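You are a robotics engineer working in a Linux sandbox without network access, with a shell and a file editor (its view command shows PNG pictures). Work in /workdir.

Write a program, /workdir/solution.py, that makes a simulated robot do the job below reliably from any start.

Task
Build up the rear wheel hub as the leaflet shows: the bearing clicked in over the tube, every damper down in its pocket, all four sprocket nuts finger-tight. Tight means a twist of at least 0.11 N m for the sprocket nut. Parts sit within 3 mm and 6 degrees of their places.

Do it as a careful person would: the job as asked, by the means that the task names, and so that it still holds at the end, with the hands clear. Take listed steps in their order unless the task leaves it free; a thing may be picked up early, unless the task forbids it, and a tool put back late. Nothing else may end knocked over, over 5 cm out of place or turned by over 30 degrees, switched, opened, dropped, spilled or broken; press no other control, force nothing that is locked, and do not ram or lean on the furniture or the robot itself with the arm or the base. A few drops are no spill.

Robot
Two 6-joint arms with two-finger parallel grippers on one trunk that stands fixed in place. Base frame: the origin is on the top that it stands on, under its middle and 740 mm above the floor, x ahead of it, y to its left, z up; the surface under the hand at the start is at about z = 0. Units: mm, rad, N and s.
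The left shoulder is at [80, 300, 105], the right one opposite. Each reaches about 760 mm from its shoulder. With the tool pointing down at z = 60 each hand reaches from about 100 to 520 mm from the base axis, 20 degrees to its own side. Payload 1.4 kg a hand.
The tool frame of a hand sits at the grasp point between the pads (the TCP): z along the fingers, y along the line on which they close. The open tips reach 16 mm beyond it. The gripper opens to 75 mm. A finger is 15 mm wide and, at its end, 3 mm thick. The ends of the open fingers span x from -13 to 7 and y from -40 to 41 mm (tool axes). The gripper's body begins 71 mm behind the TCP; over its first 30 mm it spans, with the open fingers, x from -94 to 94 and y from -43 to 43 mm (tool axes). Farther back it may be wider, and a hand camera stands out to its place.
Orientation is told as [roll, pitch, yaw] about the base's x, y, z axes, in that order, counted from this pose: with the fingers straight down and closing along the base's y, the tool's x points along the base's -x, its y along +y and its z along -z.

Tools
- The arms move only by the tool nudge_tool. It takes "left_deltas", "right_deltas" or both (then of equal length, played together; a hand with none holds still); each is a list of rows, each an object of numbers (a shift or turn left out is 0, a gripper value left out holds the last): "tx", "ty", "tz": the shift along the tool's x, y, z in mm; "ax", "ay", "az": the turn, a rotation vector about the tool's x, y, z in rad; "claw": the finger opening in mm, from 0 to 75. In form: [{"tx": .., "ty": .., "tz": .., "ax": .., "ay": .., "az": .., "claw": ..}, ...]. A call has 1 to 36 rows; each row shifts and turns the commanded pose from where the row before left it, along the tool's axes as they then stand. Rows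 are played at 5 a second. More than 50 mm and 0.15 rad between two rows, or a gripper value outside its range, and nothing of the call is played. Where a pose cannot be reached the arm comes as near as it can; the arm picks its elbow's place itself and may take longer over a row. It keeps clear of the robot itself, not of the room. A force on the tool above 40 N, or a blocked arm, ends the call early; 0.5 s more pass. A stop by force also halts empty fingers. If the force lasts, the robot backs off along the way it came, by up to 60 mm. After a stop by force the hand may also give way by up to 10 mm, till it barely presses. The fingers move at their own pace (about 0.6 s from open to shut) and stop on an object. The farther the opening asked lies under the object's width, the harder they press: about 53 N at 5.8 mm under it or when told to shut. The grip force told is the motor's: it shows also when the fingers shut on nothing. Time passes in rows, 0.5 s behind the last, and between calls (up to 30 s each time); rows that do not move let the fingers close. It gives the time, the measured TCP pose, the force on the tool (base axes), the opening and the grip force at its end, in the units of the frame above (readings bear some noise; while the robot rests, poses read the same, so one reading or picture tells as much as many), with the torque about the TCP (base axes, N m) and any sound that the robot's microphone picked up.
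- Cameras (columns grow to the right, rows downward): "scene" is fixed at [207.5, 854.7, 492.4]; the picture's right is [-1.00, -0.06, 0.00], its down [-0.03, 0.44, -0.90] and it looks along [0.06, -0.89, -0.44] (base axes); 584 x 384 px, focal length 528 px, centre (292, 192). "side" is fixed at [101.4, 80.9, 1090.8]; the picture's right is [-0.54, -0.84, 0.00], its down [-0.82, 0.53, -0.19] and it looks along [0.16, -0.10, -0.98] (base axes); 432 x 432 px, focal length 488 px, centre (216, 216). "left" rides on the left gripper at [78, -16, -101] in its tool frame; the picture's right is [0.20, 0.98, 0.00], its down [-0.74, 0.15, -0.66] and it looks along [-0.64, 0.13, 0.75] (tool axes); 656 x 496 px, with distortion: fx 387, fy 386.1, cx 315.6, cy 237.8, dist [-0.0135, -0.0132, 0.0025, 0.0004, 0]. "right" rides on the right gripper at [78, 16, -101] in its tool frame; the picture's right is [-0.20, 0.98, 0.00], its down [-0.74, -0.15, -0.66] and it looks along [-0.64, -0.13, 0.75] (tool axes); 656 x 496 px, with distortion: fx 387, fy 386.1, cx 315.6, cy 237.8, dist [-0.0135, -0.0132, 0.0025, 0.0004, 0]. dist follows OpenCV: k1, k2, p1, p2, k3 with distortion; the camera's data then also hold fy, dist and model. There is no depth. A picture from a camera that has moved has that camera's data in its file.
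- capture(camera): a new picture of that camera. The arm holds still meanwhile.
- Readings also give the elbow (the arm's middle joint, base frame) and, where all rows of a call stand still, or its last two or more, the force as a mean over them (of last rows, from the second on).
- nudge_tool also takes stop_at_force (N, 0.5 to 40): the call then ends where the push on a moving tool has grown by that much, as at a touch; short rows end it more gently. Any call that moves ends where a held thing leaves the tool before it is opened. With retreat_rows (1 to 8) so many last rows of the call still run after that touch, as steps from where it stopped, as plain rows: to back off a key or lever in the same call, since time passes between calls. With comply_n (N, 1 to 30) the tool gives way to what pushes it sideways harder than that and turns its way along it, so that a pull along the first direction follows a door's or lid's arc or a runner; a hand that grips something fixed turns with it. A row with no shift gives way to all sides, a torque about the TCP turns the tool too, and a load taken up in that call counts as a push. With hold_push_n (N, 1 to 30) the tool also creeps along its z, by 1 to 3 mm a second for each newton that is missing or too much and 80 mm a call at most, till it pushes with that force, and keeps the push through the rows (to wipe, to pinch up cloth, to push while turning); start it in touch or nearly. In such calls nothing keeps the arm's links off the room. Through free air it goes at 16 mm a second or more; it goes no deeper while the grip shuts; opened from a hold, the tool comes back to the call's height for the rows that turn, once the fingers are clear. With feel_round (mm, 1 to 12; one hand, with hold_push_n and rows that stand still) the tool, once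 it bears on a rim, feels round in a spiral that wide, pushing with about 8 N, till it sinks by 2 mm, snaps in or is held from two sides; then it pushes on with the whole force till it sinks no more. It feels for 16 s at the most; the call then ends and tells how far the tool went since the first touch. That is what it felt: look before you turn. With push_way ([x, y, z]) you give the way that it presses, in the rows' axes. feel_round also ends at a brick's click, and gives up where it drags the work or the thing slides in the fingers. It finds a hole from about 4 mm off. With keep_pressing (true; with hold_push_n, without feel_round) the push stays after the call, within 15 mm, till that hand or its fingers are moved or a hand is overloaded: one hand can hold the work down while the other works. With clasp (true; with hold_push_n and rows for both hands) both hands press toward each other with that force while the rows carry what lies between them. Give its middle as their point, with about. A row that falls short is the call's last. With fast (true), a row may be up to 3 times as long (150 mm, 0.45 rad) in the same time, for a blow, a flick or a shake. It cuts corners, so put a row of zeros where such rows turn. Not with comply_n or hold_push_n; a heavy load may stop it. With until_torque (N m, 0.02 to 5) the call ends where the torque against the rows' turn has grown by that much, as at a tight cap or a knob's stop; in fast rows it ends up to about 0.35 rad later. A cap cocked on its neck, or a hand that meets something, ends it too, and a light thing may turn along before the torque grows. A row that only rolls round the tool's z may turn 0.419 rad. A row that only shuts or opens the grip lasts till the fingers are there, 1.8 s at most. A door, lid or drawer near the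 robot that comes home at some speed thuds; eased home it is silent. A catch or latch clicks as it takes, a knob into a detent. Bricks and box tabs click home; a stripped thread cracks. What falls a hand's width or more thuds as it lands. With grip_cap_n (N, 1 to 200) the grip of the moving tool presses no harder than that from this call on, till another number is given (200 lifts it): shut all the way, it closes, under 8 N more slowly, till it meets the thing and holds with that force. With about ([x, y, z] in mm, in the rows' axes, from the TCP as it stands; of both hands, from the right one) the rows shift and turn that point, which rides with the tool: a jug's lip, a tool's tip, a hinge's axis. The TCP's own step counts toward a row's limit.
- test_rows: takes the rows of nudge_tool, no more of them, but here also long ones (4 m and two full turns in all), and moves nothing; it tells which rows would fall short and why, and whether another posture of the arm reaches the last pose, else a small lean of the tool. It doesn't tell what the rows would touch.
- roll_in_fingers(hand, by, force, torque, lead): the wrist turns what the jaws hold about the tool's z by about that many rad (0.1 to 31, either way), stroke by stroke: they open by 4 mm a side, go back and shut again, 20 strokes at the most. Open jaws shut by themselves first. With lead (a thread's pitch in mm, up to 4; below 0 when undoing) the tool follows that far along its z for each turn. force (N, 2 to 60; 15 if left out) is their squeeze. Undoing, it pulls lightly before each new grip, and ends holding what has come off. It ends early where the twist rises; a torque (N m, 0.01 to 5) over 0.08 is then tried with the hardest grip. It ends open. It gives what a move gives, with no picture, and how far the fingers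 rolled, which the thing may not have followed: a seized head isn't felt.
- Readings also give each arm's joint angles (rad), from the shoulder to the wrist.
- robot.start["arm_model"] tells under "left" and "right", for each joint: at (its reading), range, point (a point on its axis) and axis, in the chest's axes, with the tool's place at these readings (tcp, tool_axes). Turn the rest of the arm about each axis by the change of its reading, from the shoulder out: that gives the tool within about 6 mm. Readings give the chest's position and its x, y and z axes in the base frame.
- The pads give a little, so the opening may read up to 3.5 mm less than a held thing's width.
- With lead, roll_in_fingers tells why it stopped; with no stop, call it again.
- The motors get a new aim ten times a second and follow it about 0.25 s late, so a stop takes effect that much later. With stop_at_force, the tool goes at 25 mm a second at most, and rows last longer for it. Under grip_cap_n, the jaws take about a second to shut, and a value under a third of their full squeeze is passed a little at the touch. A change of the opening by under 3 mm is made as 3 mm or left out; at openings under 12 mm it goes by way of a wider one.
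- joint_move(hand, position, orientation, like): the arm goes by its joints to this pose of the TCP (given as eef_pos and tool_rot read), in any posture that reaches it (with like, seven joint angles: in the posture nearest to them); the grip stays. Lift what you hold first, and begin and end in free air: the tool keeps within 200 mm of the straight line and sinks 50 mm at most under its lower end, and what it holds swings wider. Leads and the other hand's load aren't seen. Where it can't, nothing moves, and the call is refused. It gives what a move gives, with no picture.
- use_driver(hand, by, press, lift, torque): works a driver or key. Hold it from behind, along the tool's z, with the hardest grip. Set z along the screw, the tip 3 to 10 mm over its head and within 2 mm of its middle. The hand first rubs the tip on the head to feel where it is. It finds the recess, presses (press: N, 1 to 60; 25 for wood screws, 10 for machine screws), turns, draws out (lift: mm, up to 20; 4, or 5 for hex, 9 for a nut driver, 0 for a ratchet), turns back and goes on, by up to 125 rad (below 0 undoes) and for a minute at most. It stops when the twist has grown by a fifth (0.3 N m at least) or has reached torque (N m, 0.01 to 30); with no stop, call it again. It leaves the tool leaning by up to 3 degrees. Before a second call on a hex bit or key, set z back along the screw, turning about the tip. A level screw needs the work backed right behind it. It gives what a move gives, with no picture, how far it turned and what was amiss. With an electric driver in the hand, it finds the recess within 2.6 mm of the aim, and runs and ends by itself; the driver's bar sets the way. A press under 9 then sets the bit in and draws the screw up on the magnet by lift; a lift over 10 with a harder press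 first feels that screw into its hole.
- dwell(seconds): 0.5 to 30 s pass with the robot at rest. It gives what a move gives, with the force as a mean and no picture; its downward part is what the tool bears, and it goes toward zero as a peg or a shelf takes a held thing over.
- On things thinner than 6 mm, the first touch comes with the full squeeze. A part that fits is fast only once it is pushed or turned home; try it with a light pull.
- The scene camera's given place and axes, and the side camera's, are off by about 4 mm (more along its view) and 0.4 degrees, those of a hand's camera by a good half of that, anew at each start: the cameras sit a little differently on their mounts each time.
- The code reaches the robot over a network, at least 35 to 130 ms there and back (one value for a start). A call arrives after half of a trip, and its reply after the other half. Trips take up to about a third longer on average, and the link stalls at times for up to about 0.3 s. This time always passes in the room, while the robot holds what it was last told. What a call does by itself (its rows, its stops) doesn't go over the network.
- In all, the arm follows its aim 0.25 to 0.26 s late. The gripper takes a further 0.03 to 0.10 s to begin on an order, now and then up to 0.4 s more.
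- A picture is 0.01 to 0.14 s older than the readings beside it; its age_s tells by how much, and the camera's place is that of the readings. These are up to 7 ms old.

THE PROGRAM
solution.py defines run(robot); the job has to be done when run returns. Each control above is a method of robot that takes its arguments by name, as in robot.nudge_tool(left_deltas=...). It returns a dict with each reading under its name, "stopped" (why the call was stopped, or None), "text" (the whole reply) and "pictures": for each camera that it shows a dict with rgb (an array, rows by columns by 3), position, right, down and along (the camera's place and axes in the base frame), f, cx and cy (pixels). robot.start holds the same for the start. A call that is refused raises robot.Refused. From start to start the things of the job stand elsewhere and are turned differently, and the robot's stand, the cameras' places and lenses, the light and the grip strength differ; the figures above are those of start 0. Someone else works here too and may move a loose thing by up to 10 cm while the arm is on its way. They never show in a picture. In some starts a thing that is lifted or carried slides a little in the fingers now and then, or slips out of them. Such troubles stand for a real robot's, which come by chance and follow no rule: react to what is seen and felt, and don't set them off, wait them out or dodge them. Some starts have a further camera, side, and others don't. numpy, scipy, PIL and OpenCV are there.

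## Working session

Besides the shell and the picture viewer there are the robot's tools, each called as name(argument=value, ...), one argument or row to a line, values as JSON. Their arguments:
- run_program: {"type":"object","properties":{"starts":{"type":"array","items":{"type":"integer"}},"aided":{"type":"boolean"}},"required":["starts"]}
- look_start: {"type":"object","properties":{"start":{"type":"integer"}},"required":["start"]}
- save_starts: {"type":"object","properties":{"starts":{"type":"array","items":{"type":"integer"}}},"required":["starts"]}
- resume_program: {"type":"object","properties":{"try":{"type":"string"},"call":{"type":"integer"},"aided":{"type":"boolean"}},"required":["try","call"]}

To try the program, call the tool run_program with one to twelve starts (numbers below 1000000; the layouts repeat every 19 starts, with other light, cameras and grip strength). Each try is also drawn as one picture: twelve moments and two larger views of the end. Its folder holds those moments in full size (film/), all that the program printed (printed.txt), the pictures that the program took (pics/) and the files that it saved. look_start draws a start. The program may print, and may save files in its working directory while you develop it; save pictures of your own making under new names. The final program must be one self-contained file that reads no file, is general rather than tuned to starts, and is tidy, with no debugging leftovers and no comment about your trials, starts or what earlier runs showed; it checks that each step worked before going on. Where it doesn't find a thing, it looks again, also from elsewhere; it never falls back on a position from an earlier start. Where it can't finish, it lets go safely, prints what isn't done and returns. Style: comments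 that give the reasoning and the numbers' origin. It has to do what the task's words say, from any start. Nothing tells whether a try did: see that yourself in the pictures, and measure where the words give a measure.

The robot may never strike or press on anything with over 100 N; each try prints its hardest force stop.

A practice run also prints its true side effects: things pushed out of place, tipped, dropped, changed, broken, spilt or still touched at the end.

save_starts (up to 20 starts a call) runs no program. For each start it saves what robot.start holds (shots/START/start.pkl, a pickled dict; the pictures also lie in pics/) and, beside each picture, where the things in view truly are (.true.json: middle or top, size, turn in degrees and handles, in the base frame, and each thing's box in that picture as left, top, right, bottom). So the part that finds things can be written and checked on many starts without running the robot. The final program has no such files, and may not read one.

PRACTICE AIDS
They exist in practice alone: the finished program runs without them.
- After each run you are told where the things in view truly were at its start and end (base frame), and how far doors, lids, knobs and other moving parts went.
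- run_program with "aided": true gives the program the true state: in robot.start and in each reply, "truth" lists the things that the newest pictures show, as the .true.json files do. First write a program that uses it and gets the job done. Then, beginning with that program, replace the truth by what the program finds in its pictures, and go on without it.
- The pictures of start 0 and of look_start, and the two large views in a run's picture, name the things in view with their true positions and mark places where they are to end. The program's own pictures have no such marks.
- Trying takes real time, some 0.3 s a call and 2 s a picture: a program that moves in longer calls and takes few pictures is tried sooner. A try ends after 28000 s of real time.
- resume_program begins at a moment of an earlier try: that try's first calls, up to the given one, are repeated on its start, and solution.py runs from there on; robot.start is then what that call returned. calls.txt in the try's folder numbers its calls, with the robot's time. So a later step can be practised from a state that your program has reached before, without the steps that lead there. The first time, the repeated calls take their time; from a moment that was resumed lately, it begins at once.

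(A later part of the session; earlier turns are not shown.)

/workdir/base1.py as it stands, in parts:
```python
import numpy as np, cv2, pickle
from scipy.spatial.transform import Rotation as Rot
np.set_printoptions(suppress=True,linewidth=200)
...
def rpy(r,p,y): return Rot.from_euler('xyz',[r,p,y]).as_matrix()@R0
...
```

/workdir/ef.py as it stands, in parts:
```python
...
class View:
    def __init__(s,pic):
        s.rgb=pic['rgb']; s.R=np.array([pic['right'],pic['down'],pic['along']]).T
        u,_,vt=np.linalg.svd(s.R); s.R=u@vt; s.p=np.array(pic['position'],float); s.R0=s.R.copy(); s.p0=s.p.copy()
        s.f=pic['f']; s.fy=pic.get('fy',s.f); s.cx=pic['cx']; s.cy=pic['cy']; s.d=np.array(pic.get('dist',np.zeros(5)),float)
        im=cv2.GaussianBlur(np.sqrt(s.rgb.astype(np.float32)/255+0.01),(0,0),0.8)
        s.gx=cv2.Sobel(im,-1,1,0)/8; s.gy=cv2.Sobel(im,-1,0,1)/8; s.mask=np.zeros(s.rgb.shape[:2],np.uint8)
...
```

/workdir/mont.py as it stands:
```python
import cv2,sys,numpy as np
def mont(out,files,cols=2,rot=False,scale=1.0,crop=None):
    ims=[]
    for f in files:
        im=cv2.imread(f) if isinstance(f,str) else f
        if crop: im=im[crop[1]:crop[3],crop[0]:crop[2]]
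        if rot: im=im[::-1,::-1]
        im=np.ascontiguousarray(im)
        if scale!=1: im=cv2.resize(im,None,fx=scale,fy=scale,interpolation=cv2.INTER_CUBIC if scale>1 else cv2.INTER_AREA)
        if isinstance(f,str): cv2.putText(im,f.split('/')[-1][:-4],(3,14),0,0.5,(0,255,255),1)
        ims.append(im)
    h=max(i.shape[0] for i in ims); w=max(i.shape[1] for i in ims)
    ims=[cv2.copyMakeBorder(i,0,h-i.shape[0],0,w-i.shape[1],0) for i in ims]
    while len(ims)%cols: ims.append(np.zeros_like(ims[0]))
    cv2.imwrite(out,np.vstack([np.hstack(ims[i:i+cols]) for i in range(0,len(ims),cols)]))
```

View /workdir/v/a.png

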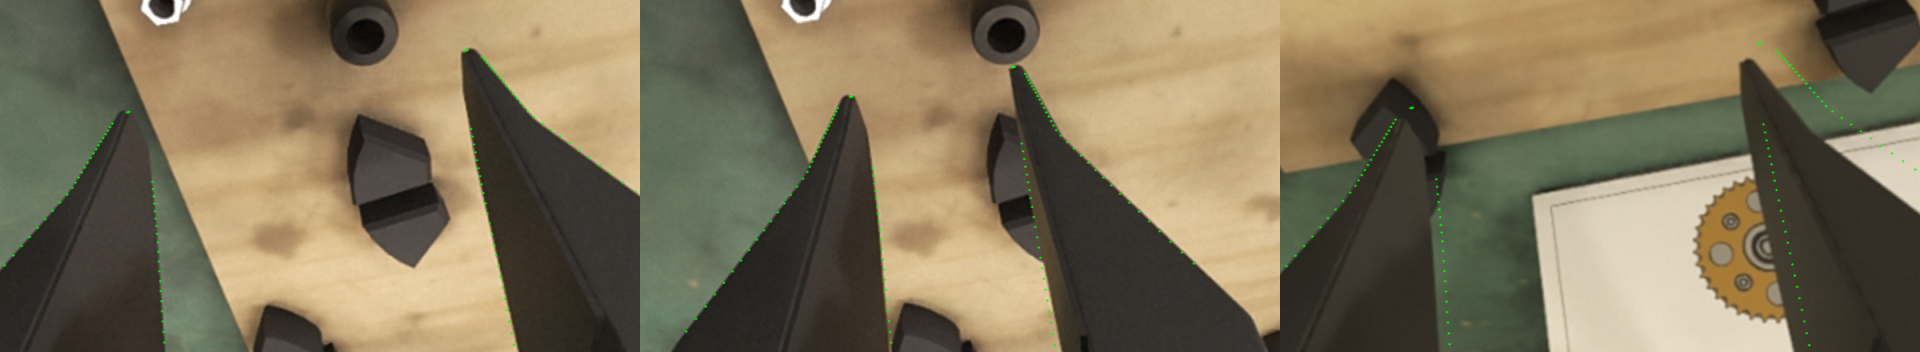

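```bash
mkdir -p /workdir/src; cd /workdir/src; cat > 10_frames.py <<'E'
import cv2
import numpy as np
from scipy.spatial.transform import Rotation

X, Y, Z = np.eye(3)
DEG = np.pi / 180


# ---------------------------------------------------------------- poses
# A pose is a 4 x 4 matrix in mm. All of these also take stacks of them.

def shift(x=0.0, y=0.0, z=0.0):
    x, y, z = np.broadcast_arrays(x, y, z)
    pose = np.zeros(x.shape + (4, 4)) + np.eye(4)
    pose[..., :3, 3] = np.stack([x, y, z], -1)
    return pose


def turn(axis, angle=1.0):
    """The turn by the rotation vector axis * angle."""
    vector = np.asarray(axis, float) * np.asarray(angle, float)[..., None]
    pose = np.zeros(vector.shape[:-1] + (4, 4)) + np.eye(4)
    pose[..., :3, :3] = Rotation.from_rotvec(vector.reshape(-1, 3)).as_matrix().reshape(vector.shape + (3,))
    return pose


def inverse(pose):
    back = np.zeros_like(pose) + np.eye(4)
    back[..., :3, :3] = np.swapaxes(pose[..., :3, :3], -1, -2)
    back[..., :3, 3] = -np.einsum("...ij,...i->...j", pose[..., :3, :3], pose[..., :3, 3])
    return back


def apply(pose, points):
    points = np.asarray(points, float)
    if pose.ndim == 2:
        return points @ pose[:3, :3].T + pose[:3, 3]
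    return points @ np.swapaxes(pose[..., :3, :3], -1, -2) + pose[..., None, :3, 3]


def place(pose):
    return pose[..., :3, 3]


def rotvec(pose):
    matrices = pose[..., :3, :3]
    return Rotation.from_matrix(matrices.reshape(-1, 3, 3)).as_rotvec().reshape(matrices.shape[:-1])


def moved(pose, step):
    """The pose turned about its own origin by step[:3] and shifted by step[3:], both in world axes."""
    result = turn(step[:3]) @ pose
    result[:3, 3] = place(pose) + step[3:]
    return result


def difference(pose, other):
    """The step that moves other to pose."""
    return np.concatenate([rotvec(pose @ inverse(other)), place(pose) - place(other)], -1)


def unit(vectors):
    return vectors / (np.linalg.norm(vectors, axis=-1, keepdims=True) + 1e-12)


def tilt_of(pose):
    return np.arccos(np.clip(pose[..., 2, 2], -1, 1))


def yaw_of(pose):
    return np.arctan2(pose[..., 1, 0] - pose[..., 0, 1], pose[..., 0, 0] + pose[..., 1, 1])


def wrap(angle, period=2 * np.pi):
    return (angle + period / 2) % period - period / 2


# ---------------------------------------------------------------- kinematics
# Lengths and limits are those of robot.start["arm_model"]. Six angles serve both arms:
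# base yaw, shoulder, elbow, wrist pitch, wrist sway (0 = straight) and roll.

UPPER_ARM, FOREARM, FOREARM_BEND, WRIST_LINK = 264.0, 252.24, 0.2402, 74.1
SHOULDER_OUT, WRIST_TO_TCP = 20.0, np.array([44.0, 0.0, 166.2])
LOWER = np.array([-2.58, -1.535, 0.42, -1.535, -1.535, -2.059])  # the elbow is kept from stretching out
UPPER = np.array([2.58, 2.059, 3.054, 1.535, 1.535, 2.059])
TOOL_DOWN = np.diag([-1.0, 1.0, -1.0, 1.0])


def arm_base(side):
    return np.array([60.0, 300.0 * side, 105.0])


def arm_points(side, q):
    """The shoulder, the elbow, the wrist's pitch joint and the wrist's middle."""
    upper, fore, wrist = q[..., 1], q[..., 1] + q[..., 2] - FOREARM_BEND, q[..., 1:4].sum(-1)
    angles = np.stack([0 * upper + np.pi / 2, upper, fore, wrist], -1)
    lengths = np.array([SHOULDER_OUT, UPPER_ARM, FOREARM, WRIST_LINK])
    out, up = np.cumsum(lengths * np.sin(angles), -1), np.cumsum(lengths * np.cos(angles), -1)
    return arm_base(side) + np.stack([out * np.cos(q[..., :1]), out * np.sin(q[..., :1]), up], -1)


def forward(side, q):
    pose = turn(Z, q[..., 0]) @ turn(Y, q[..., 1:4].sum(-1) - np.pi) @ turn(X, q[..., 4]) @ turn(Z, q[..., 5])
    pose = pose @ TOOL_DOWN
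    pose[..., :3, 3] = arm_points(side, q)[..., 3, :] + pose[..., :3, :3] @ WRIST_TO_TCP
    return pose


def backward(side, pose):
    """The joint angles for a tool pose. Out of reach the elbow comes out stretched, which LOWER rules out."""
    wrist = place(pose) - pose[..., :3, :3] @ WRIST_TO_TCP - arm_base(side)
    yaw = np.arctan2(wrist[..., 1], wrist[..., 0])
    rest = turn(Z, -yaw) @ pose @ TOOL_DOWN
    sway = -np.arcsin(np.clip(rest[..., 1, 2], -1, 1))
    pitch = np.arctan2(rest[..., 0, 2], rest[..., 2, 2]) + np.pi
    roll = np.arctan2(rest[..., 1, 0], rest[..., 1, 1])
    out = np.hypot(wrist[..., 0], wrist[..., 1]) - SHOULDER_OUT - WRIST_LINK * np.sin(pitch)
    up = wrist[..., 2] - WRIST_LINK * np.cos(pitch)
    bend = np.arccos(np.clip((out ** 2 + up ** 2 - UPPER_ARM ** 2 - FOREARM ** 2) / (2 * UPPER_ARM * FOREARM), -1, 1))
    shoulder = np.arctan2(out, up) - np.arctan2(FOREARM * np.sin(bend), UPPER_ARM + FOREARM * np.cos(bend))
    elbow = bend + FOREARM_BEND
    return np.stack([yaw, shoulder, elbow, pitch - shoulder - elbow, sway, roll], -1)


def joint_room(q):
    """How far the nearest joint is from its limit, in rad; below zero the pose can't be reached."""
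    return np.minimum(q - LOWER, UPPER - q).min(-1)


E
cat > 20_vision.py <<'E'
# ---------------------------------------------------------------- solids and edges

class Solid:
    """A convex solid, held as the planes of its corners' hull."""

    def __init__(self, corners):
        self.corners = np.asarray(corners, float)
        planes = np.unique(ConvexHull(self.corners).equations.round(4), axis=0)
        self.normals, self.offsets = planes[:, :3], planes[:, 3]

    def distance(self, points):
        """Signed, and too small rather than too large near the solid's edges."""
        return (points @ self.normals.T + self.offsets).max(-1)

    def crossed(self, eye, points, grown=0.0, beyond=False):
        """Whether the sight line to each point (or on beyond it) passes through the solid."""
        start = self.normals @ eye + self.offsets - grown
        rate = (points - eye) @ self.normals.T
        along = -start / np.where(np.abs(rate) < 1e-9, 1e-9, rate)
        enters = np.where(rate < 0, along, 0).max(-1)
        leaves = np.where(rate >= 0, along, np.inf).min(-1)
        return enters < (leaves if beyond else np.minimum(leaves, 1))


def ring_points(radius, z, count, phase=0.0):
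    angles = phase + np.arange(count) * 2 * np.pi / count
    return np.stack([radius * np.cos(angles), radius * np.sin(angles), np.full(count, float(z))], 1)


def drum(radius, bottom, top, sides=20):
    return Solid(np.vstack([ring_points(radius, bottom, sides), ring_points(radius, top, sides)]))


def block(low, high):
    return Solid([[x, y, z] for x in (low[0], high[0]) for y in (low[1], high[1]) for z in (low[2], high[2])])


# An edge is an array of samples: point (3), tangent (3), and the way to its brighter side (3, or zeros).

def circle(radius, z, count, brighter=0, centre=(0, 0)):
    """brighter: +1 if the outside is brighter, -1 if the inside is."""
    out = ring_points(1.0, 0, count, np.pi / count)
    return np.hstack([radius * out + [*centre[:2], z], np.cross(Z, out), brighter * out])


def line(start, end, count, brighter=(0, 0, 0)):
    start, end = np.asarray(start, float), np.asarray(end, float)
    points = start + (end - start) * ((np.arange(count) + 0.5) / count)[:, None]
    return np.hstack([points, np.tile([*unit(end - start), *brighter], (count, 1))])


def outline(corners, spacing, closed=True):
    ends = list(corners[1:]) + ([corners[0]] if closed else [])
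    return np.vstack([line(a, b, max(1, round(np.linalg.norm(np.subtract(b, a)) / spacing)))
                      for a, b in zip(corners, ends)])


def carried(pose, edges):
    return np.hstack([apply(pose, edges[:, :3]), edges[:, 3:6] @ pose[:3, :3].T, edges[:, 6:] @ pose[:3, :3].T])


def fourfold(edges, phase=0.0):
    return np.vstack([carried(turn(Z, phase + k * np.pi / 2), edges) for k in range(4)])


class Shape:
    """What a thing looks like (edges) and the room that it takes (solids), in its own frame.

    flank: radius, bottom and top of a round side, whose outline depends on the eye.
    dark:  the thing is black, so that only its outline shows, and that as a step up in brightness.
    inner: edges of a dark thing that show none the less.
    """

    def __init__(self, edges, solids=(), flank=None, dark=False, inner=()):
        self.edges, self.solids, self.flank, self.dark = np.vstack(edges), list(solids), flank, dark
        self.inner = np.vstack(inner) if len(inner) else np.zeros((0, 9))

    def covers(self, eye, points, grown=0.0, beyond=False):
        hit = np.zeros(points.shape[:-1], bool)
        for solid in self.solids:
            hit |= solid.crossed(eye, points, grown, beyond)
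        return hit

    def seen_from(self, eye):
        edges = self.edges
        if self.flank and np.hypot(*eye[:2]) > 1.5 * self.flank[0]:
            radius, bottom, top = self.flank
            bearing, half = np.arctan2(eye[1], eye[0]), np.arccos(radius / np.hypot(*eye[:2]))
            feet = [radius * np.array([np.cos(a), np.sin(a)]) for a in (bearing - half, bearing + half)]
            count = int((top - bottom) / 2 * np.hypot(*eye[:2]) / np.linalg.norm(eye)) + 1
            edges = np.vstack([edges] + [line([*foot, bottom], [*foot, top], count) for foot in feet])
        if self.dark:
            across = unit(np.cross(edges[:, 3:6], edges[:, :3] - eye))
            left, right = (self.covers(eye, edges[:, :3] + way * across, beyond=True) for way in (0.35, -0.35))
            edges = np.hstack([edges[:, :6], across * np.where(left, -1, 1)[:, None]])[left != right]
            return np.vstack([edges, self.inner[~self.covers(eye, self.inner[:, :3], -0.15)]])
        return edges[~self.covers(eye, edges[:, :3], -0.15)]


# ---------------------------------------------------------------- pictures

def camera_pose(picture):
    pose = shift(*picture["position"])
    pose[:3, :3] = Rotation.from_matrix(np.array([picture[k] for k in ("right", "down", "along")]).T).as_matrix()
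    return pose


class View:
    """A picture, the pose of its camera, and what is known to stand in the way: (shape, pose) pairs."""

    def __init__(self, picture, pose, screens=()):
        self.rgb, self.pose, self.screens = picture["rgb"], pose, list(screens)
        self.focal = np.array([picture["f"], picture.get("fy", picture["f"])])
        self.centre = np.array([picture["cx"], picture["cy"]])
        self.distortion = np.array(picture.get("dist", np.zeros(5)), float)
        # The square root evens out the contrast of edges in light and in shade.
        self.tone = cv2.GaussianBlur(np.sqrt(self.rgb.astype(np.float32) / 255 + 0.01), (0, 0), 0.8)
        self.slopes = [cv2.Sobel(self.tone, -1, *order) / 8 for order in ((1, 0), (0, 1))]
        self.faint = max(0.006, 2.5 * float(np.median(np.linalg.norm(self.slopes[0][::4, ::4], axis=2))))

    def pixels(self, points):
        local = apply(inverse(self.pose), points)
        x, y = np.moveaxis(np.clip(local[..., :2] / np.maximum(local[..., 2:], 1), -1.6, 1.6), -1, 0)
        k1, k2, p1, p2, k3 = self.distortion
        r2 = x * x + y * y
        radial = 1 + r2 * (k1 + r2 * (k2 + r2 * k3))
        bent = [x * radial + 2 * p1 * x * y + p2 * (r2 + 2 * x * x), y * radial + p1 * (r2 + 2 * y * y) + 2 * p2 * x * y]
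        return np.stack(bent, -1) * self.focal + self.centre

    def rays(self, pixels):
        matrix = np.array([[self.focal[0], 0, self.centre[0]], [0, self.focal[1], self.centre[1]], [0, 0, 1]])
        flat = cv2.undistortPoints(np.asarray(pixels, float).reshape(-1, 1, 2), matrix, self.distortion)[:, 0]
        return np.c_[flat, np.ones(len(flat))] @ self.pose[:3, :3].T

    def on_level(self, pixels, z):
        rays = self.rays(pixels)
        return place(self.pose) + rays * ((z - self.pose[2, 3]) / np.minimum(rays[:, 2], -1e-3))[:, None]

    def framed(self, pixels):
        # The gripper's body fills the picture's lowest fifth.
        height, width = self.rgb.shape[:2]
        return (pixels > 3).all(-1) & (pixels[..., 0] < width - 4) & (pixels[..., 1] < 0.77 * height)

    def shows(self, points, grown=0.8, beyond=False):
        eye = place(self.pose)
        clear = self.framed(self.pixels(points)) & ((points - eye) @ self.pose[:3, 2] > 30)
        for shape, pose in self.screens:
            back = inverse(pose)
            clear &= ~shape.covers(apply(back, eye), apply(back, points), grown, beyond)
        return clear

    def sample(self, image, pixels):
        rows = pixels.reshape(-1, pixels.shape[-2], 2).astype(np.float32)
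        return cv2.remap(image, rows, None, cv2.INTER_LINEAR).reshape(*pixels.shape[:-1], -1)

    def edges_of(self, shape, pose):
        """The shape's edge samples that this view should show, in the shape's frame."""
        edges = shape.seen_from(apply(inverse(pose), place(self.pose)))
        return edges[self.shows(apply(pose, edges[:, :3]))]

    def trace(self, edges):
        """Pixels, normals and polarity (1: brighter along the normal, 0: not known) of edge samples."""
        pixels = self.pixels(edges[:, :3])
        normals = unit(self.pixels(edges[:, :3] + 0.1 * edges[:, 3:6]) - pixels)[:, ::-1] * [-1, 1]
        side = ((self.pixels(edges[:, :3] + 0.1 * edges[:, 6:]) - pixels) * normals).sum(1)
        return pixels, normals * np.where(side < 0, -1, 1)[:, None], np.abs(side) > 1e-6

    def contrast(self, pixels, normals, polar):
        """The slope of the picture across each edge sample at several pixels: (samples, pixels)."""
        slope = sum(self.sample(self.slopes[k], pixels) * normals[:, None, k:k + 1] for k in (0, 1))
        return np.linalg.norm(slope, axis=2) * (~polar[:, None] | (slope.sum(2) > 0))

    def match(self, edges, reach):
        """Seeks each sample's edge along its normal: (found pixels, normals, whether found)."""
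        pixels, normals, polar = self.trace(edges)
        steps = np.arange(-reach - 1, reach + 1.01, 0.5)
        slope = self.contrast(pixels[:, None] + normals[:, None] * steps[:, None], normals, polar)
        peaks = (slope[:, 1:-1] >= slope[:, :-2]) & (slope[:, 1:-1] > slope[:, 2:])
        merit = np.sqrt(slope[:, 1:-1]) * peaks * np.exp(-(steps[1:-1] / reach) ** 2)
        best, rows = merit.argmax(1) + 1, np.arange(len(edges))
        before, top, after = (slope[rows, best + k] for k in (-1, 0, 1))
        offset = steps[best] + 0.25 * (before - after) / np.minimum(before - 2 * top + after, -1e-9)
        return pixels + normals * offset[:, None], normals, (merit.max(1) > 0) & (top > self.faint)

    def slide(self, edges, reach, stride=1.0):
        """Slides the edges' picture over the view: (best mean contrast from 0 to 1, its shift in pixels)."""
        pixels, normals, polar = self.trace(edges)
        steps = np.arange(-reach, reach + 0.01, stride)
        shifts = np.stack(np.meshgrid(steps, steps), -1).reshape(-1, 2)
        slope = self.contrast(pixels[:, None] + shifts, normals, polar)
        merit = (slope / (slope + 3 * self.faint)).mean(0)
        return merit.max(), shifts[merit.argmax()]


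class Fit:
    """A shape's pose refined until its edges lie on those of one or more views.

    spread: how far the pose may lie from expected, as a 6 x 6 covariance or as six deviations
    (turns about, then shifts along the world's axes). reaches: the search width of each round, in pixels.
    Afterwards share is the part of the expected edge samples that were found within a pixel.
    """

    def __init__(self, shape, pose, views, spread, reaches=(5, 3, 2, 2), expected=None):
        spread = np.asarray(spread, float)
        prior = np.linalg.inv(spread) if spread.ndim == 2 else np.diag(spread ** -2.0)
        expected = pose if expected is None else expected
        self.shape, self.pose, self.share, self.count, self.information = shape, pose, 0.0, 0, np.zeros((6, 6))
        for reach in reaches:
            matches, wanted = [], 0
            for view in views:
                edges = view.edges_of(shape, self.pose)
                wanted += len(edges)
                if len(edges):
                    pixels, normals, found = view.match(carried(self.pose, edges), reach)
                    matches.append((view, edges[found, :3], pixels[found], normals[found]))
            if sum(len(match[1]) for match in matches) < 6:
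                self.share, self.count = 0.0, 0
                return
            for _ in range(3):
                errors, rates = map(np.concatenate, zip(*(self.linearised(*match) for match in matches)))
                # Cauchy weights. Neighbouring samples err alike, so each counts as good to 1 px only.
                weights = 1 / (1 + (errors / max(0.5, reach / 4)) ** 2)
                self.information = rates.T @ (rates * weights[:, None])
                pull = rates.T @ (weights * errors) + prior @ difference(self.pose, expected)
                self.pose = moved(self.pose, -np.linalg.solve(self.information + prior, pull))
            self.count = float(np.exp(-errors ** 2).sum())
            self.share = self.count / wanted

    def linearised(self, view, points, pixels, normals):
        points = apply(self.pose, points)
        local = apply(inverse(view.pose), points)
        gain = normals * view.focal / local[:, 2:]
        rate = np.c_[gain, -(gain * local[:, :2]).sum(1) / local[:, 2]] @ view.pose[:3, :3].T
        return ((view.pixels(points) - pixels) * normals).sum(1), np.c_[np.cross(points - place(self.pose), rate), rate]


def slid(shape, pose, view, reach, stride=1.0, level=True):
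    """The pose shifted to where the shape's edges suit the view best: (merit, pose).

    It is shifted along its own level, or else square to the line of sight.
    """
    edges = carried(pose, view.edges_of(shape, pose))
    if len(edges) < 8:
        return 0.0, pose
    merit, by = view.slide(edges, reach, stride)
    middle, eye = edges[:, :3].mean(0), place(view.pose)
    pixel = view.pixels(middle) + by
    there = view.on_level(pixel, middle[2])[0] if level else eye + unit(view.rays(pixel)[0]) * np.linalg.norm(middle - eye)
    return merit, shift(*(there - middle)) @ pose


E
sed -i 's/^from scipy.spatial.transform import Rotation/from scipy.spatial import ConvexHull\nfrom scipy.spatial.transform import Rotation/' 10_frames.py
cd ..; cat > lib.py <<'E'
# dev: loads all src parts into this namespace
import glob,pickle,json,time
for _f in sorted(glob.glob('/workdir/src/[1-9]*.py')): exec(compile(open(_f).read(),_f,'exec'))
np.set_printoptions(suppress=True,linewidth=200,precision=2)
from mont import mont
def tool_of(p,R):
    T=shift(*p); T[:3,:3]=R; return T
def dots(v,edges,sc=2,col=(0,255,0),im=None,gm=1):
    if im is None: im=cv2.resize((255*(v.rgb[:,:,::-1]/255)**gm).astype(np.uint8),None,fx=sc,fy=sc,interpolation=cv2.INTER_CUBIC)
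    if len(edges):
      for u in (v.pixels(edges[:,:3])+.5)*sc-.5:
        if abs(u).max()<5000: cv2.circle(im,(int(round(u[0]*16)),int(round(u[1]*16))),12,col,-1,cv2.LINE_AA,4)
    return im
def overlay(v,shape,pose,sc=2,col=(0,255,0),im=None,gm=1): return dots(v,carried(pose,v.edges_of(shape,pose)),sc,col,im,gm)
def around(v,im,p,sc,half):
    u=(v.pixels(np.array(p,float))*sc).astype(int); h=int(half*sc); b=cv2.copyMakeBorder(im,3000,3000,3000,3000,0) if (u<h).any() or u[0]+h>im.shape[1] or u[1]+h>im.shape[0] else None
    if b is not None: u=np.clip(u,-2000,3000)+3000; im=b
    return im[u[1]-h:u[1]+h,u[0]-h:u[0]+h].copy()
def shape_ba(make,g0,items,spread,reaches,gsd):
    """items: list of [views, pose, expected]; refines shared shape parameters g and poses"""
    g=np.array(g0,float); P6=np.diag(np.array(spread,float)**-2.)
    for reach in reaches:
        H=np.diag(np.array(gsd,float)**-2.); b=H@(g-g0); keep=[]; shares=[]
        for it in items:
            views,pose,exp=it[:3]; A=P6.copy(); bx=P6@difference(pose,exp); B=np.zeros((6,len(g)))
            for v in views:
                full=make(g,v); eye=apply(inverse(pose),place(v.pose)); E=v.edges_of(full,pose)
                if len(E)<3: continue
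                d=np.linalg.norm(E[:,None,:3]-full.edges[None,:,:3],axis=2) if len(full.inner)==0 else np.linalg.norm(E[:,None,:3]-np.vstack([full.edges,full.inner])[None,:,:3],axis=2)
                idx=d.argmin(1); ok=d.min(1)<1e-6; E=E[ok]; idx=idx[ok]
                px,n,found=v.match(carried(pose,E),reach); f=Fit.__new__(Fit); f.pose=pose
                e,J=f.linearised(v,E[found,:3],px[found],n[found]); w=1/(1+(e/max(.5,reach/4))**2); shares.append(np.exp(-e**2).sum()/len(E))
                Jg=[]
                for j in range(len(g)):
                    s2=make(g+np.eye(len(g))[j]*.01,v); Jg.append((f.linearised(v,np.vstack([s2.edges,s2.inner])[idx][found,:3],px[found],n[found])[0]-e)/.01)
                Jg=np.array(Jg).T; A+=J.T@(J*w[:,None]); bx+=J.T@(w*e); B+=J.T@(Jg*w[:,None]); H+=Jg.T@(Jg*w[:,None]); b+=Jg.T@(w*e)
            Ai=np.linalg.inv(A); H-=B.T@Ai@B; b-=B.T@Ai@bx; keep.append((Ai,B,bx))
        dg=-np.linalg.solve(H,b); g=g+dg
        for it,(Ai,B,bx) in zip(items,keep): it[1]=moved(it[1],-Ai@(bx+B@dg))
    print('share',np.mean(shares).round(2),np.min(shares).round(2),g)
    return g
E
cat > fg3.py <<'E'
from lib import *
from base1 import rpy
D=pickle.load(open('runs/005_start0/data.pkl','rb'))['shots']
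KB=[11,0,-15,-30]; KF=[12,2,-10,-27,-45]
g0=np.array([-6.,-15.5,-26,-37, 2.2,4,6.2,13,20.7, 15, 8.5])
def make(g,v):
    l=[]; h=v.w/2
    for s in (-1,1):
        if h>26 or (s==v.side and h>15):
          for i in range(3): l.append(line([g[i],s*h,KB[i]],[g[i+1],s*h,KB[i+1]],8,(-1,0,1)))
        for i in range(4): l.append(line([g[10],s*(h+g[4+i]),KF[i]],[g[10],s*(h+g[5+i]),KF[i+1]],8,(0,s,0)))
        l.append(line([6,s*(h+.6),g[9]],[6,s*(h+1.4),g[9]],4,(0,0,1)))
    return Shape(l)
items=[]
def mk(pic,p,R,w,h):
    v=View(pic,inverse(tool_of(p,R))@camera_pose(pic)); v.w=w; v.side=1 if h=='left' else -1; return v
for s in range(19):
    d=pickle.load(open(f'shots/{s}/start.pkl','rb'))
    for h in ('left','right'):
        v=mk(d['pictures'][h],d[h+'_eef_pos'],rpy(*d[h+'_tool_rot']),75,h); vs=[v]
        if s==0: vs+=[mk(x['pic'],x['p'],x['R'],x['w'],h) for x in D[:10] if x['hand']==h]
        for u in vs: u.pose=v.pose
        m,T=slid(make(g0,v),np.eye(4),v,22,level=False)
        T=Fit(make(g0,v),T,[v],[.004]*3+[3]*3,(6,4,3),np.eye(4)).pose
        items.append([vs,T,np.eye(4)])
g=shape_ba(make,g0,items,[.005]*3+[2]*3,(4,3,2,2,2,2),[2]*11)
Xs=np.array([difference(it[1],np.eye(4)) for it in items])*[1000,1000,1000,1,1,1]
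print(Xs[::2].mean(0),Xs[1::2].mean(0),Xs.std(0)); print(Xs[:4])
ims=[]
for i,j in ((0,0),(1,3),(9,0)):
    v=items[i][0][j]; ims.append(overlay(v,make(g,v),items[i][1])[260:700,260:1060])
mont('v/a.png',ims,3,scale=.8)
E
time python3 fg3.py
```

```text
share 0.8 0.15 [-10.18 -19.24 -29.6  -40.56   2.96   4.76   6.84  13.81  21.41  17.24   7.06]
[ 0.59 -0.11  1.81 -0.29 -0.09 -1.51] [-0.92 -0.1  -1.36 -0.44 -0.52 -0.22] [2.15 2.02 2.14 2.5  1.71 2.74]
[[ 2.89 -2.07  2.09 -2.23 -0.43  1.53]
 [-0.75 -2.93 -4.35  0.62 -1.27  0.46]
 [-1.71 -0.99  0.53  0.27  2.42 -1.17]
 [ 0.11 -1.95  0.35  1.78 -1.1  -3.72]]
real	0m5.377s
user	0m4.773s
sys	0m0.852s
```

View /workdir/v/a.png

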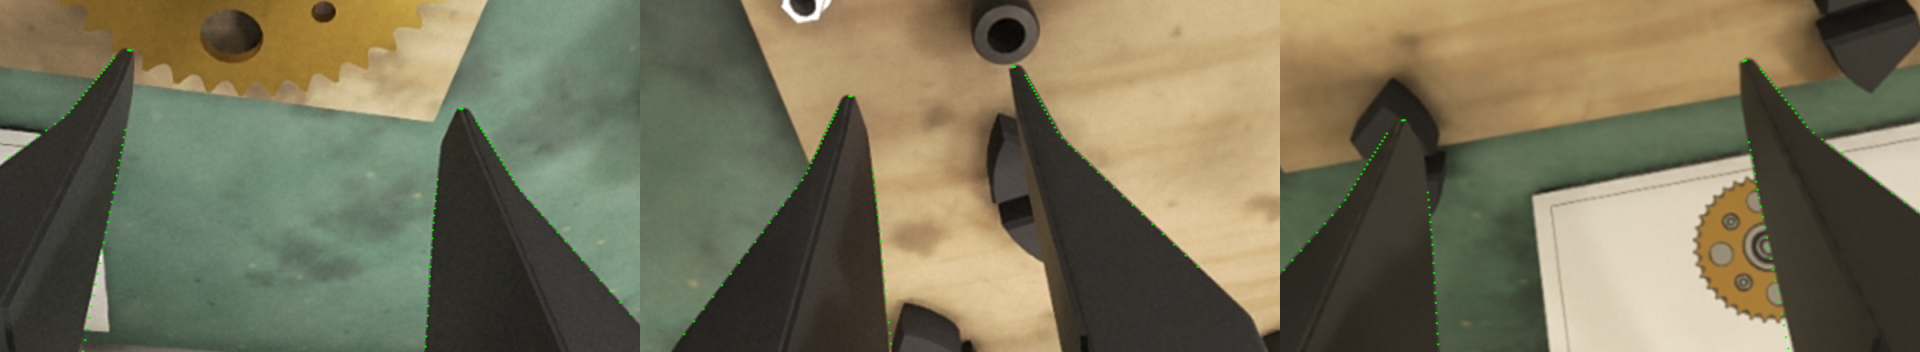

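```bash
cd /workdir; ls; cat src/10_frames.py
```

```text
ba1.py
ba2.py
ba3.py
base0.py
base1.py
ef.py
em.py
em2.py
exp_cal.py
fg.py
fg2.py
fg3.py
lib.py
mont.py
pics
runs
shots
solution.py
src
start0
tr.py
v
import cv2
import numpy as np
from scipy.spatial import ConvexHull
from scipy.spatial.transform import Rotation

X, Y, Z = np.eye(3)
DEG = np.pi / 180


# ---------------------------------------------------------------- poses
# A pose is a 4 x 4 matrix in mm. All of these also take stacks of them.

def shift(x=0.0, y=0.0, z=0.0):
    x, y, z = np.broadcast_arrays(x, y, z)
    pose = np.zeros(x.shape + (4, 4)) + np.eye(4)
    pose[..., :3, 3] = np.stack([x, y, z], -1)
    return pose


def turn(axis, angle=1.0):
    """The turn by the rotation vector axis * angle."""
    vector = np.asarray(axis, float) * np.asarray(angle, float)[..., None]
    pose = np.zeros(vector.shape[:-1] + (4, 4)) + np.eye(4)
    pose[..., :3, :3] = Rotation.from_rotvec(vector.reshape(-1, 3)).as_matrix().reshape(vector.shape + (3,))
    return pose


def inverse(pose):
    back = np.zeros_like(pose) + np.eye(4)
    back[..., :3, :3] = np.swapaxes(pose[..., :3, :3], -1, -2)
    back[..., :3, 3] = -np.einsum("...ij,...i->...j", pose[..., :3, :3], pose[..., :3, 3])
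    return back


def apply(pose, points):
    points = np.asarray(points, float)
    if pose.ndim == 2:
        return points @ pose[:3, :3].T + pose[:3, 3]
    return points @ np.swapaxes(pose[..., :3, :3], -1, -2) + pose[..., None, :3, 3]


def place(pose):
    return pose[..., :3, 3]


def rotvec(pose):
    matrices = pose[..., :3, :3]
    return Rotation.from_matrix(matrices.reshape(-1, 3, 3)).as_rotvec().reshape(matrices.shape[:-1])


def moved(pose, step):
    """The pose turned about its own origin by step[:3] and shifted by step[3:], both in world axes."""
    result = turn(step[:3]) @ pose
    result[:3, 3] = place(pose) + step[3:]
    return result


def difference(pose, other):
    """The step that moves other to pose."""
    return np.concatenate([rotvec(pose @ inverse(other)), place(pose) - place(other)], -1)


def unit(vectors):
    return vectors / (np.linalg.norm(vectors, axis=-1, keepdims=True) + 1e-12)


def tilt_of(pose):
    return np.arccos(np.clip(pose[..., 2, 2], -1, 1))


def yaw_of(pose):
    return np.arctan2(pose[..., 1, 0] - pose[..., 0, 1], pose[..., 0, 0] + pose[..., 1, 1])


def wrap(angle, period=2 * np.pi):
    return (angle + period / 2) % period - period / 2


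# ---------------------------------------------------------------- kinematics
# Lengths and limits are those of robot.start["arm_model"]. Six angles serve both arms:
# base yaw, shoulder, elbow, wrist pitch, wrist sway (0 = straight) and roll.

UPPER_ARM, FOREARM, FOREARM_BEND, WRIST_LINK = 264.0, 252.24, 0.2402, 74.1
SHOULDER_OUT, WRIST_TO_TCP = 20.0, np.array([44.0, 0.0, 166.2])
LOWER = np.array([-2.58, -1.535, 0.42, -1.535, -1.535, -2.059])  # the elbow is kept from stretching out
UPPER = np.array([2.58, 2.059, 3.054, 1.535, 1.535, 2.059])
TOOL_DOWN = np.diag([-1.0, 1.0, -1.0, 1.0])


def arm_base(side):
    return np.array([60.0, 300.0 * side, 105.0])


def arm_points(side, q):
    """The shoulder, the elbow, the wrist's pitch joint and the wrist's middle."""
    upper, fore, wrist = q[..., 1], q[..., 1] + q[..., 2] - FOREARM_BEND, q[..., 1:4].sum(-1)
    angles = np.stack([0 * upper + np.pi / 2, upper, fore, wrist], -1)
    lengths = np.array([SHOULDER_OUT, UPPER_ARM, FOREARM, WRIST_LINK])
    out, up = np.cumsum(lengths * np.sin(angles), -1), np.cumsum(lengths * np.cos(angles), -1)
    return arm_base(side) + np.stack([out * np.cos(q[..., :1]), out * np.sin(q[..., :1]), up], -1)


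def forward(side, q):
    pose = turn(Z, q[..., 0]) @ turn(Y, q[..., 1:4].sum(-1) - np.pi) @ turn(X, q[..., 4]) @ turn(Z, q[..., 5])
    pose = pose @ TOOL_DOWN
    pose[..., :3, 3] = arm_points(side, q)[..., 3, :] + pose[..., :3, :3] @ WRIST_TO_TCP
    return pose


def backward(side, pose):
    """The joint angles for a tool pose. Out of reach the elbow comes out stretched, which LOWER rules out."""
    wrist = place(pose) - pose[..., :3, :3] @ WRIST_TO_TCP - arm_base(side)
    yaw = np.arctan2(wrist[..., 1], wrist[..., 0])
    rest = turn(Z, -yaw) @ pose @ TOOL_DOWN
    sway = -np.arcsin(np.clip(rest[..., 1, 2], -1, 1))
    pitch = np.arctan2(rest[..., 0, 2], rest[..., 2, 2]) + np.pi
    roll = np.arctan2(rest[..., 1, 0], rest[..., 1, 1])
    out = np.hypot(wrist[..., 0], wrist[..., 1]) - SHOULDER_OUT - WRIST_LINK * np.sin(pitch)
    up = wrist[..., 2] - WRIST_LINK * np.cos(pitch)
    bend = np.arccos(np.clip((out ** 2 + up ** 2 - UPPER_ARM ** 2 - FOREARM ** 2) / (2 * UPPER_ARM * FOREARM), -1, 1))
    shoulder = np.arctan2(out, up) - np.arctan2(FOREARM * np.sin(bend), UPPER_ARM + FOREARM * np.cos(bend))
    elbow = bend + FOREARM_BEND
    return np.stack([yaw, shoulder, elbow, pitch - shoulder - elbow, sway, roll], -1)


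def joint_room(q):
    """How far the nearest joint is from its limit, in rad; below zero the pose can't be reached."""
    return np.minimum(q - LOWER, UPPER - q).min(-1)
```

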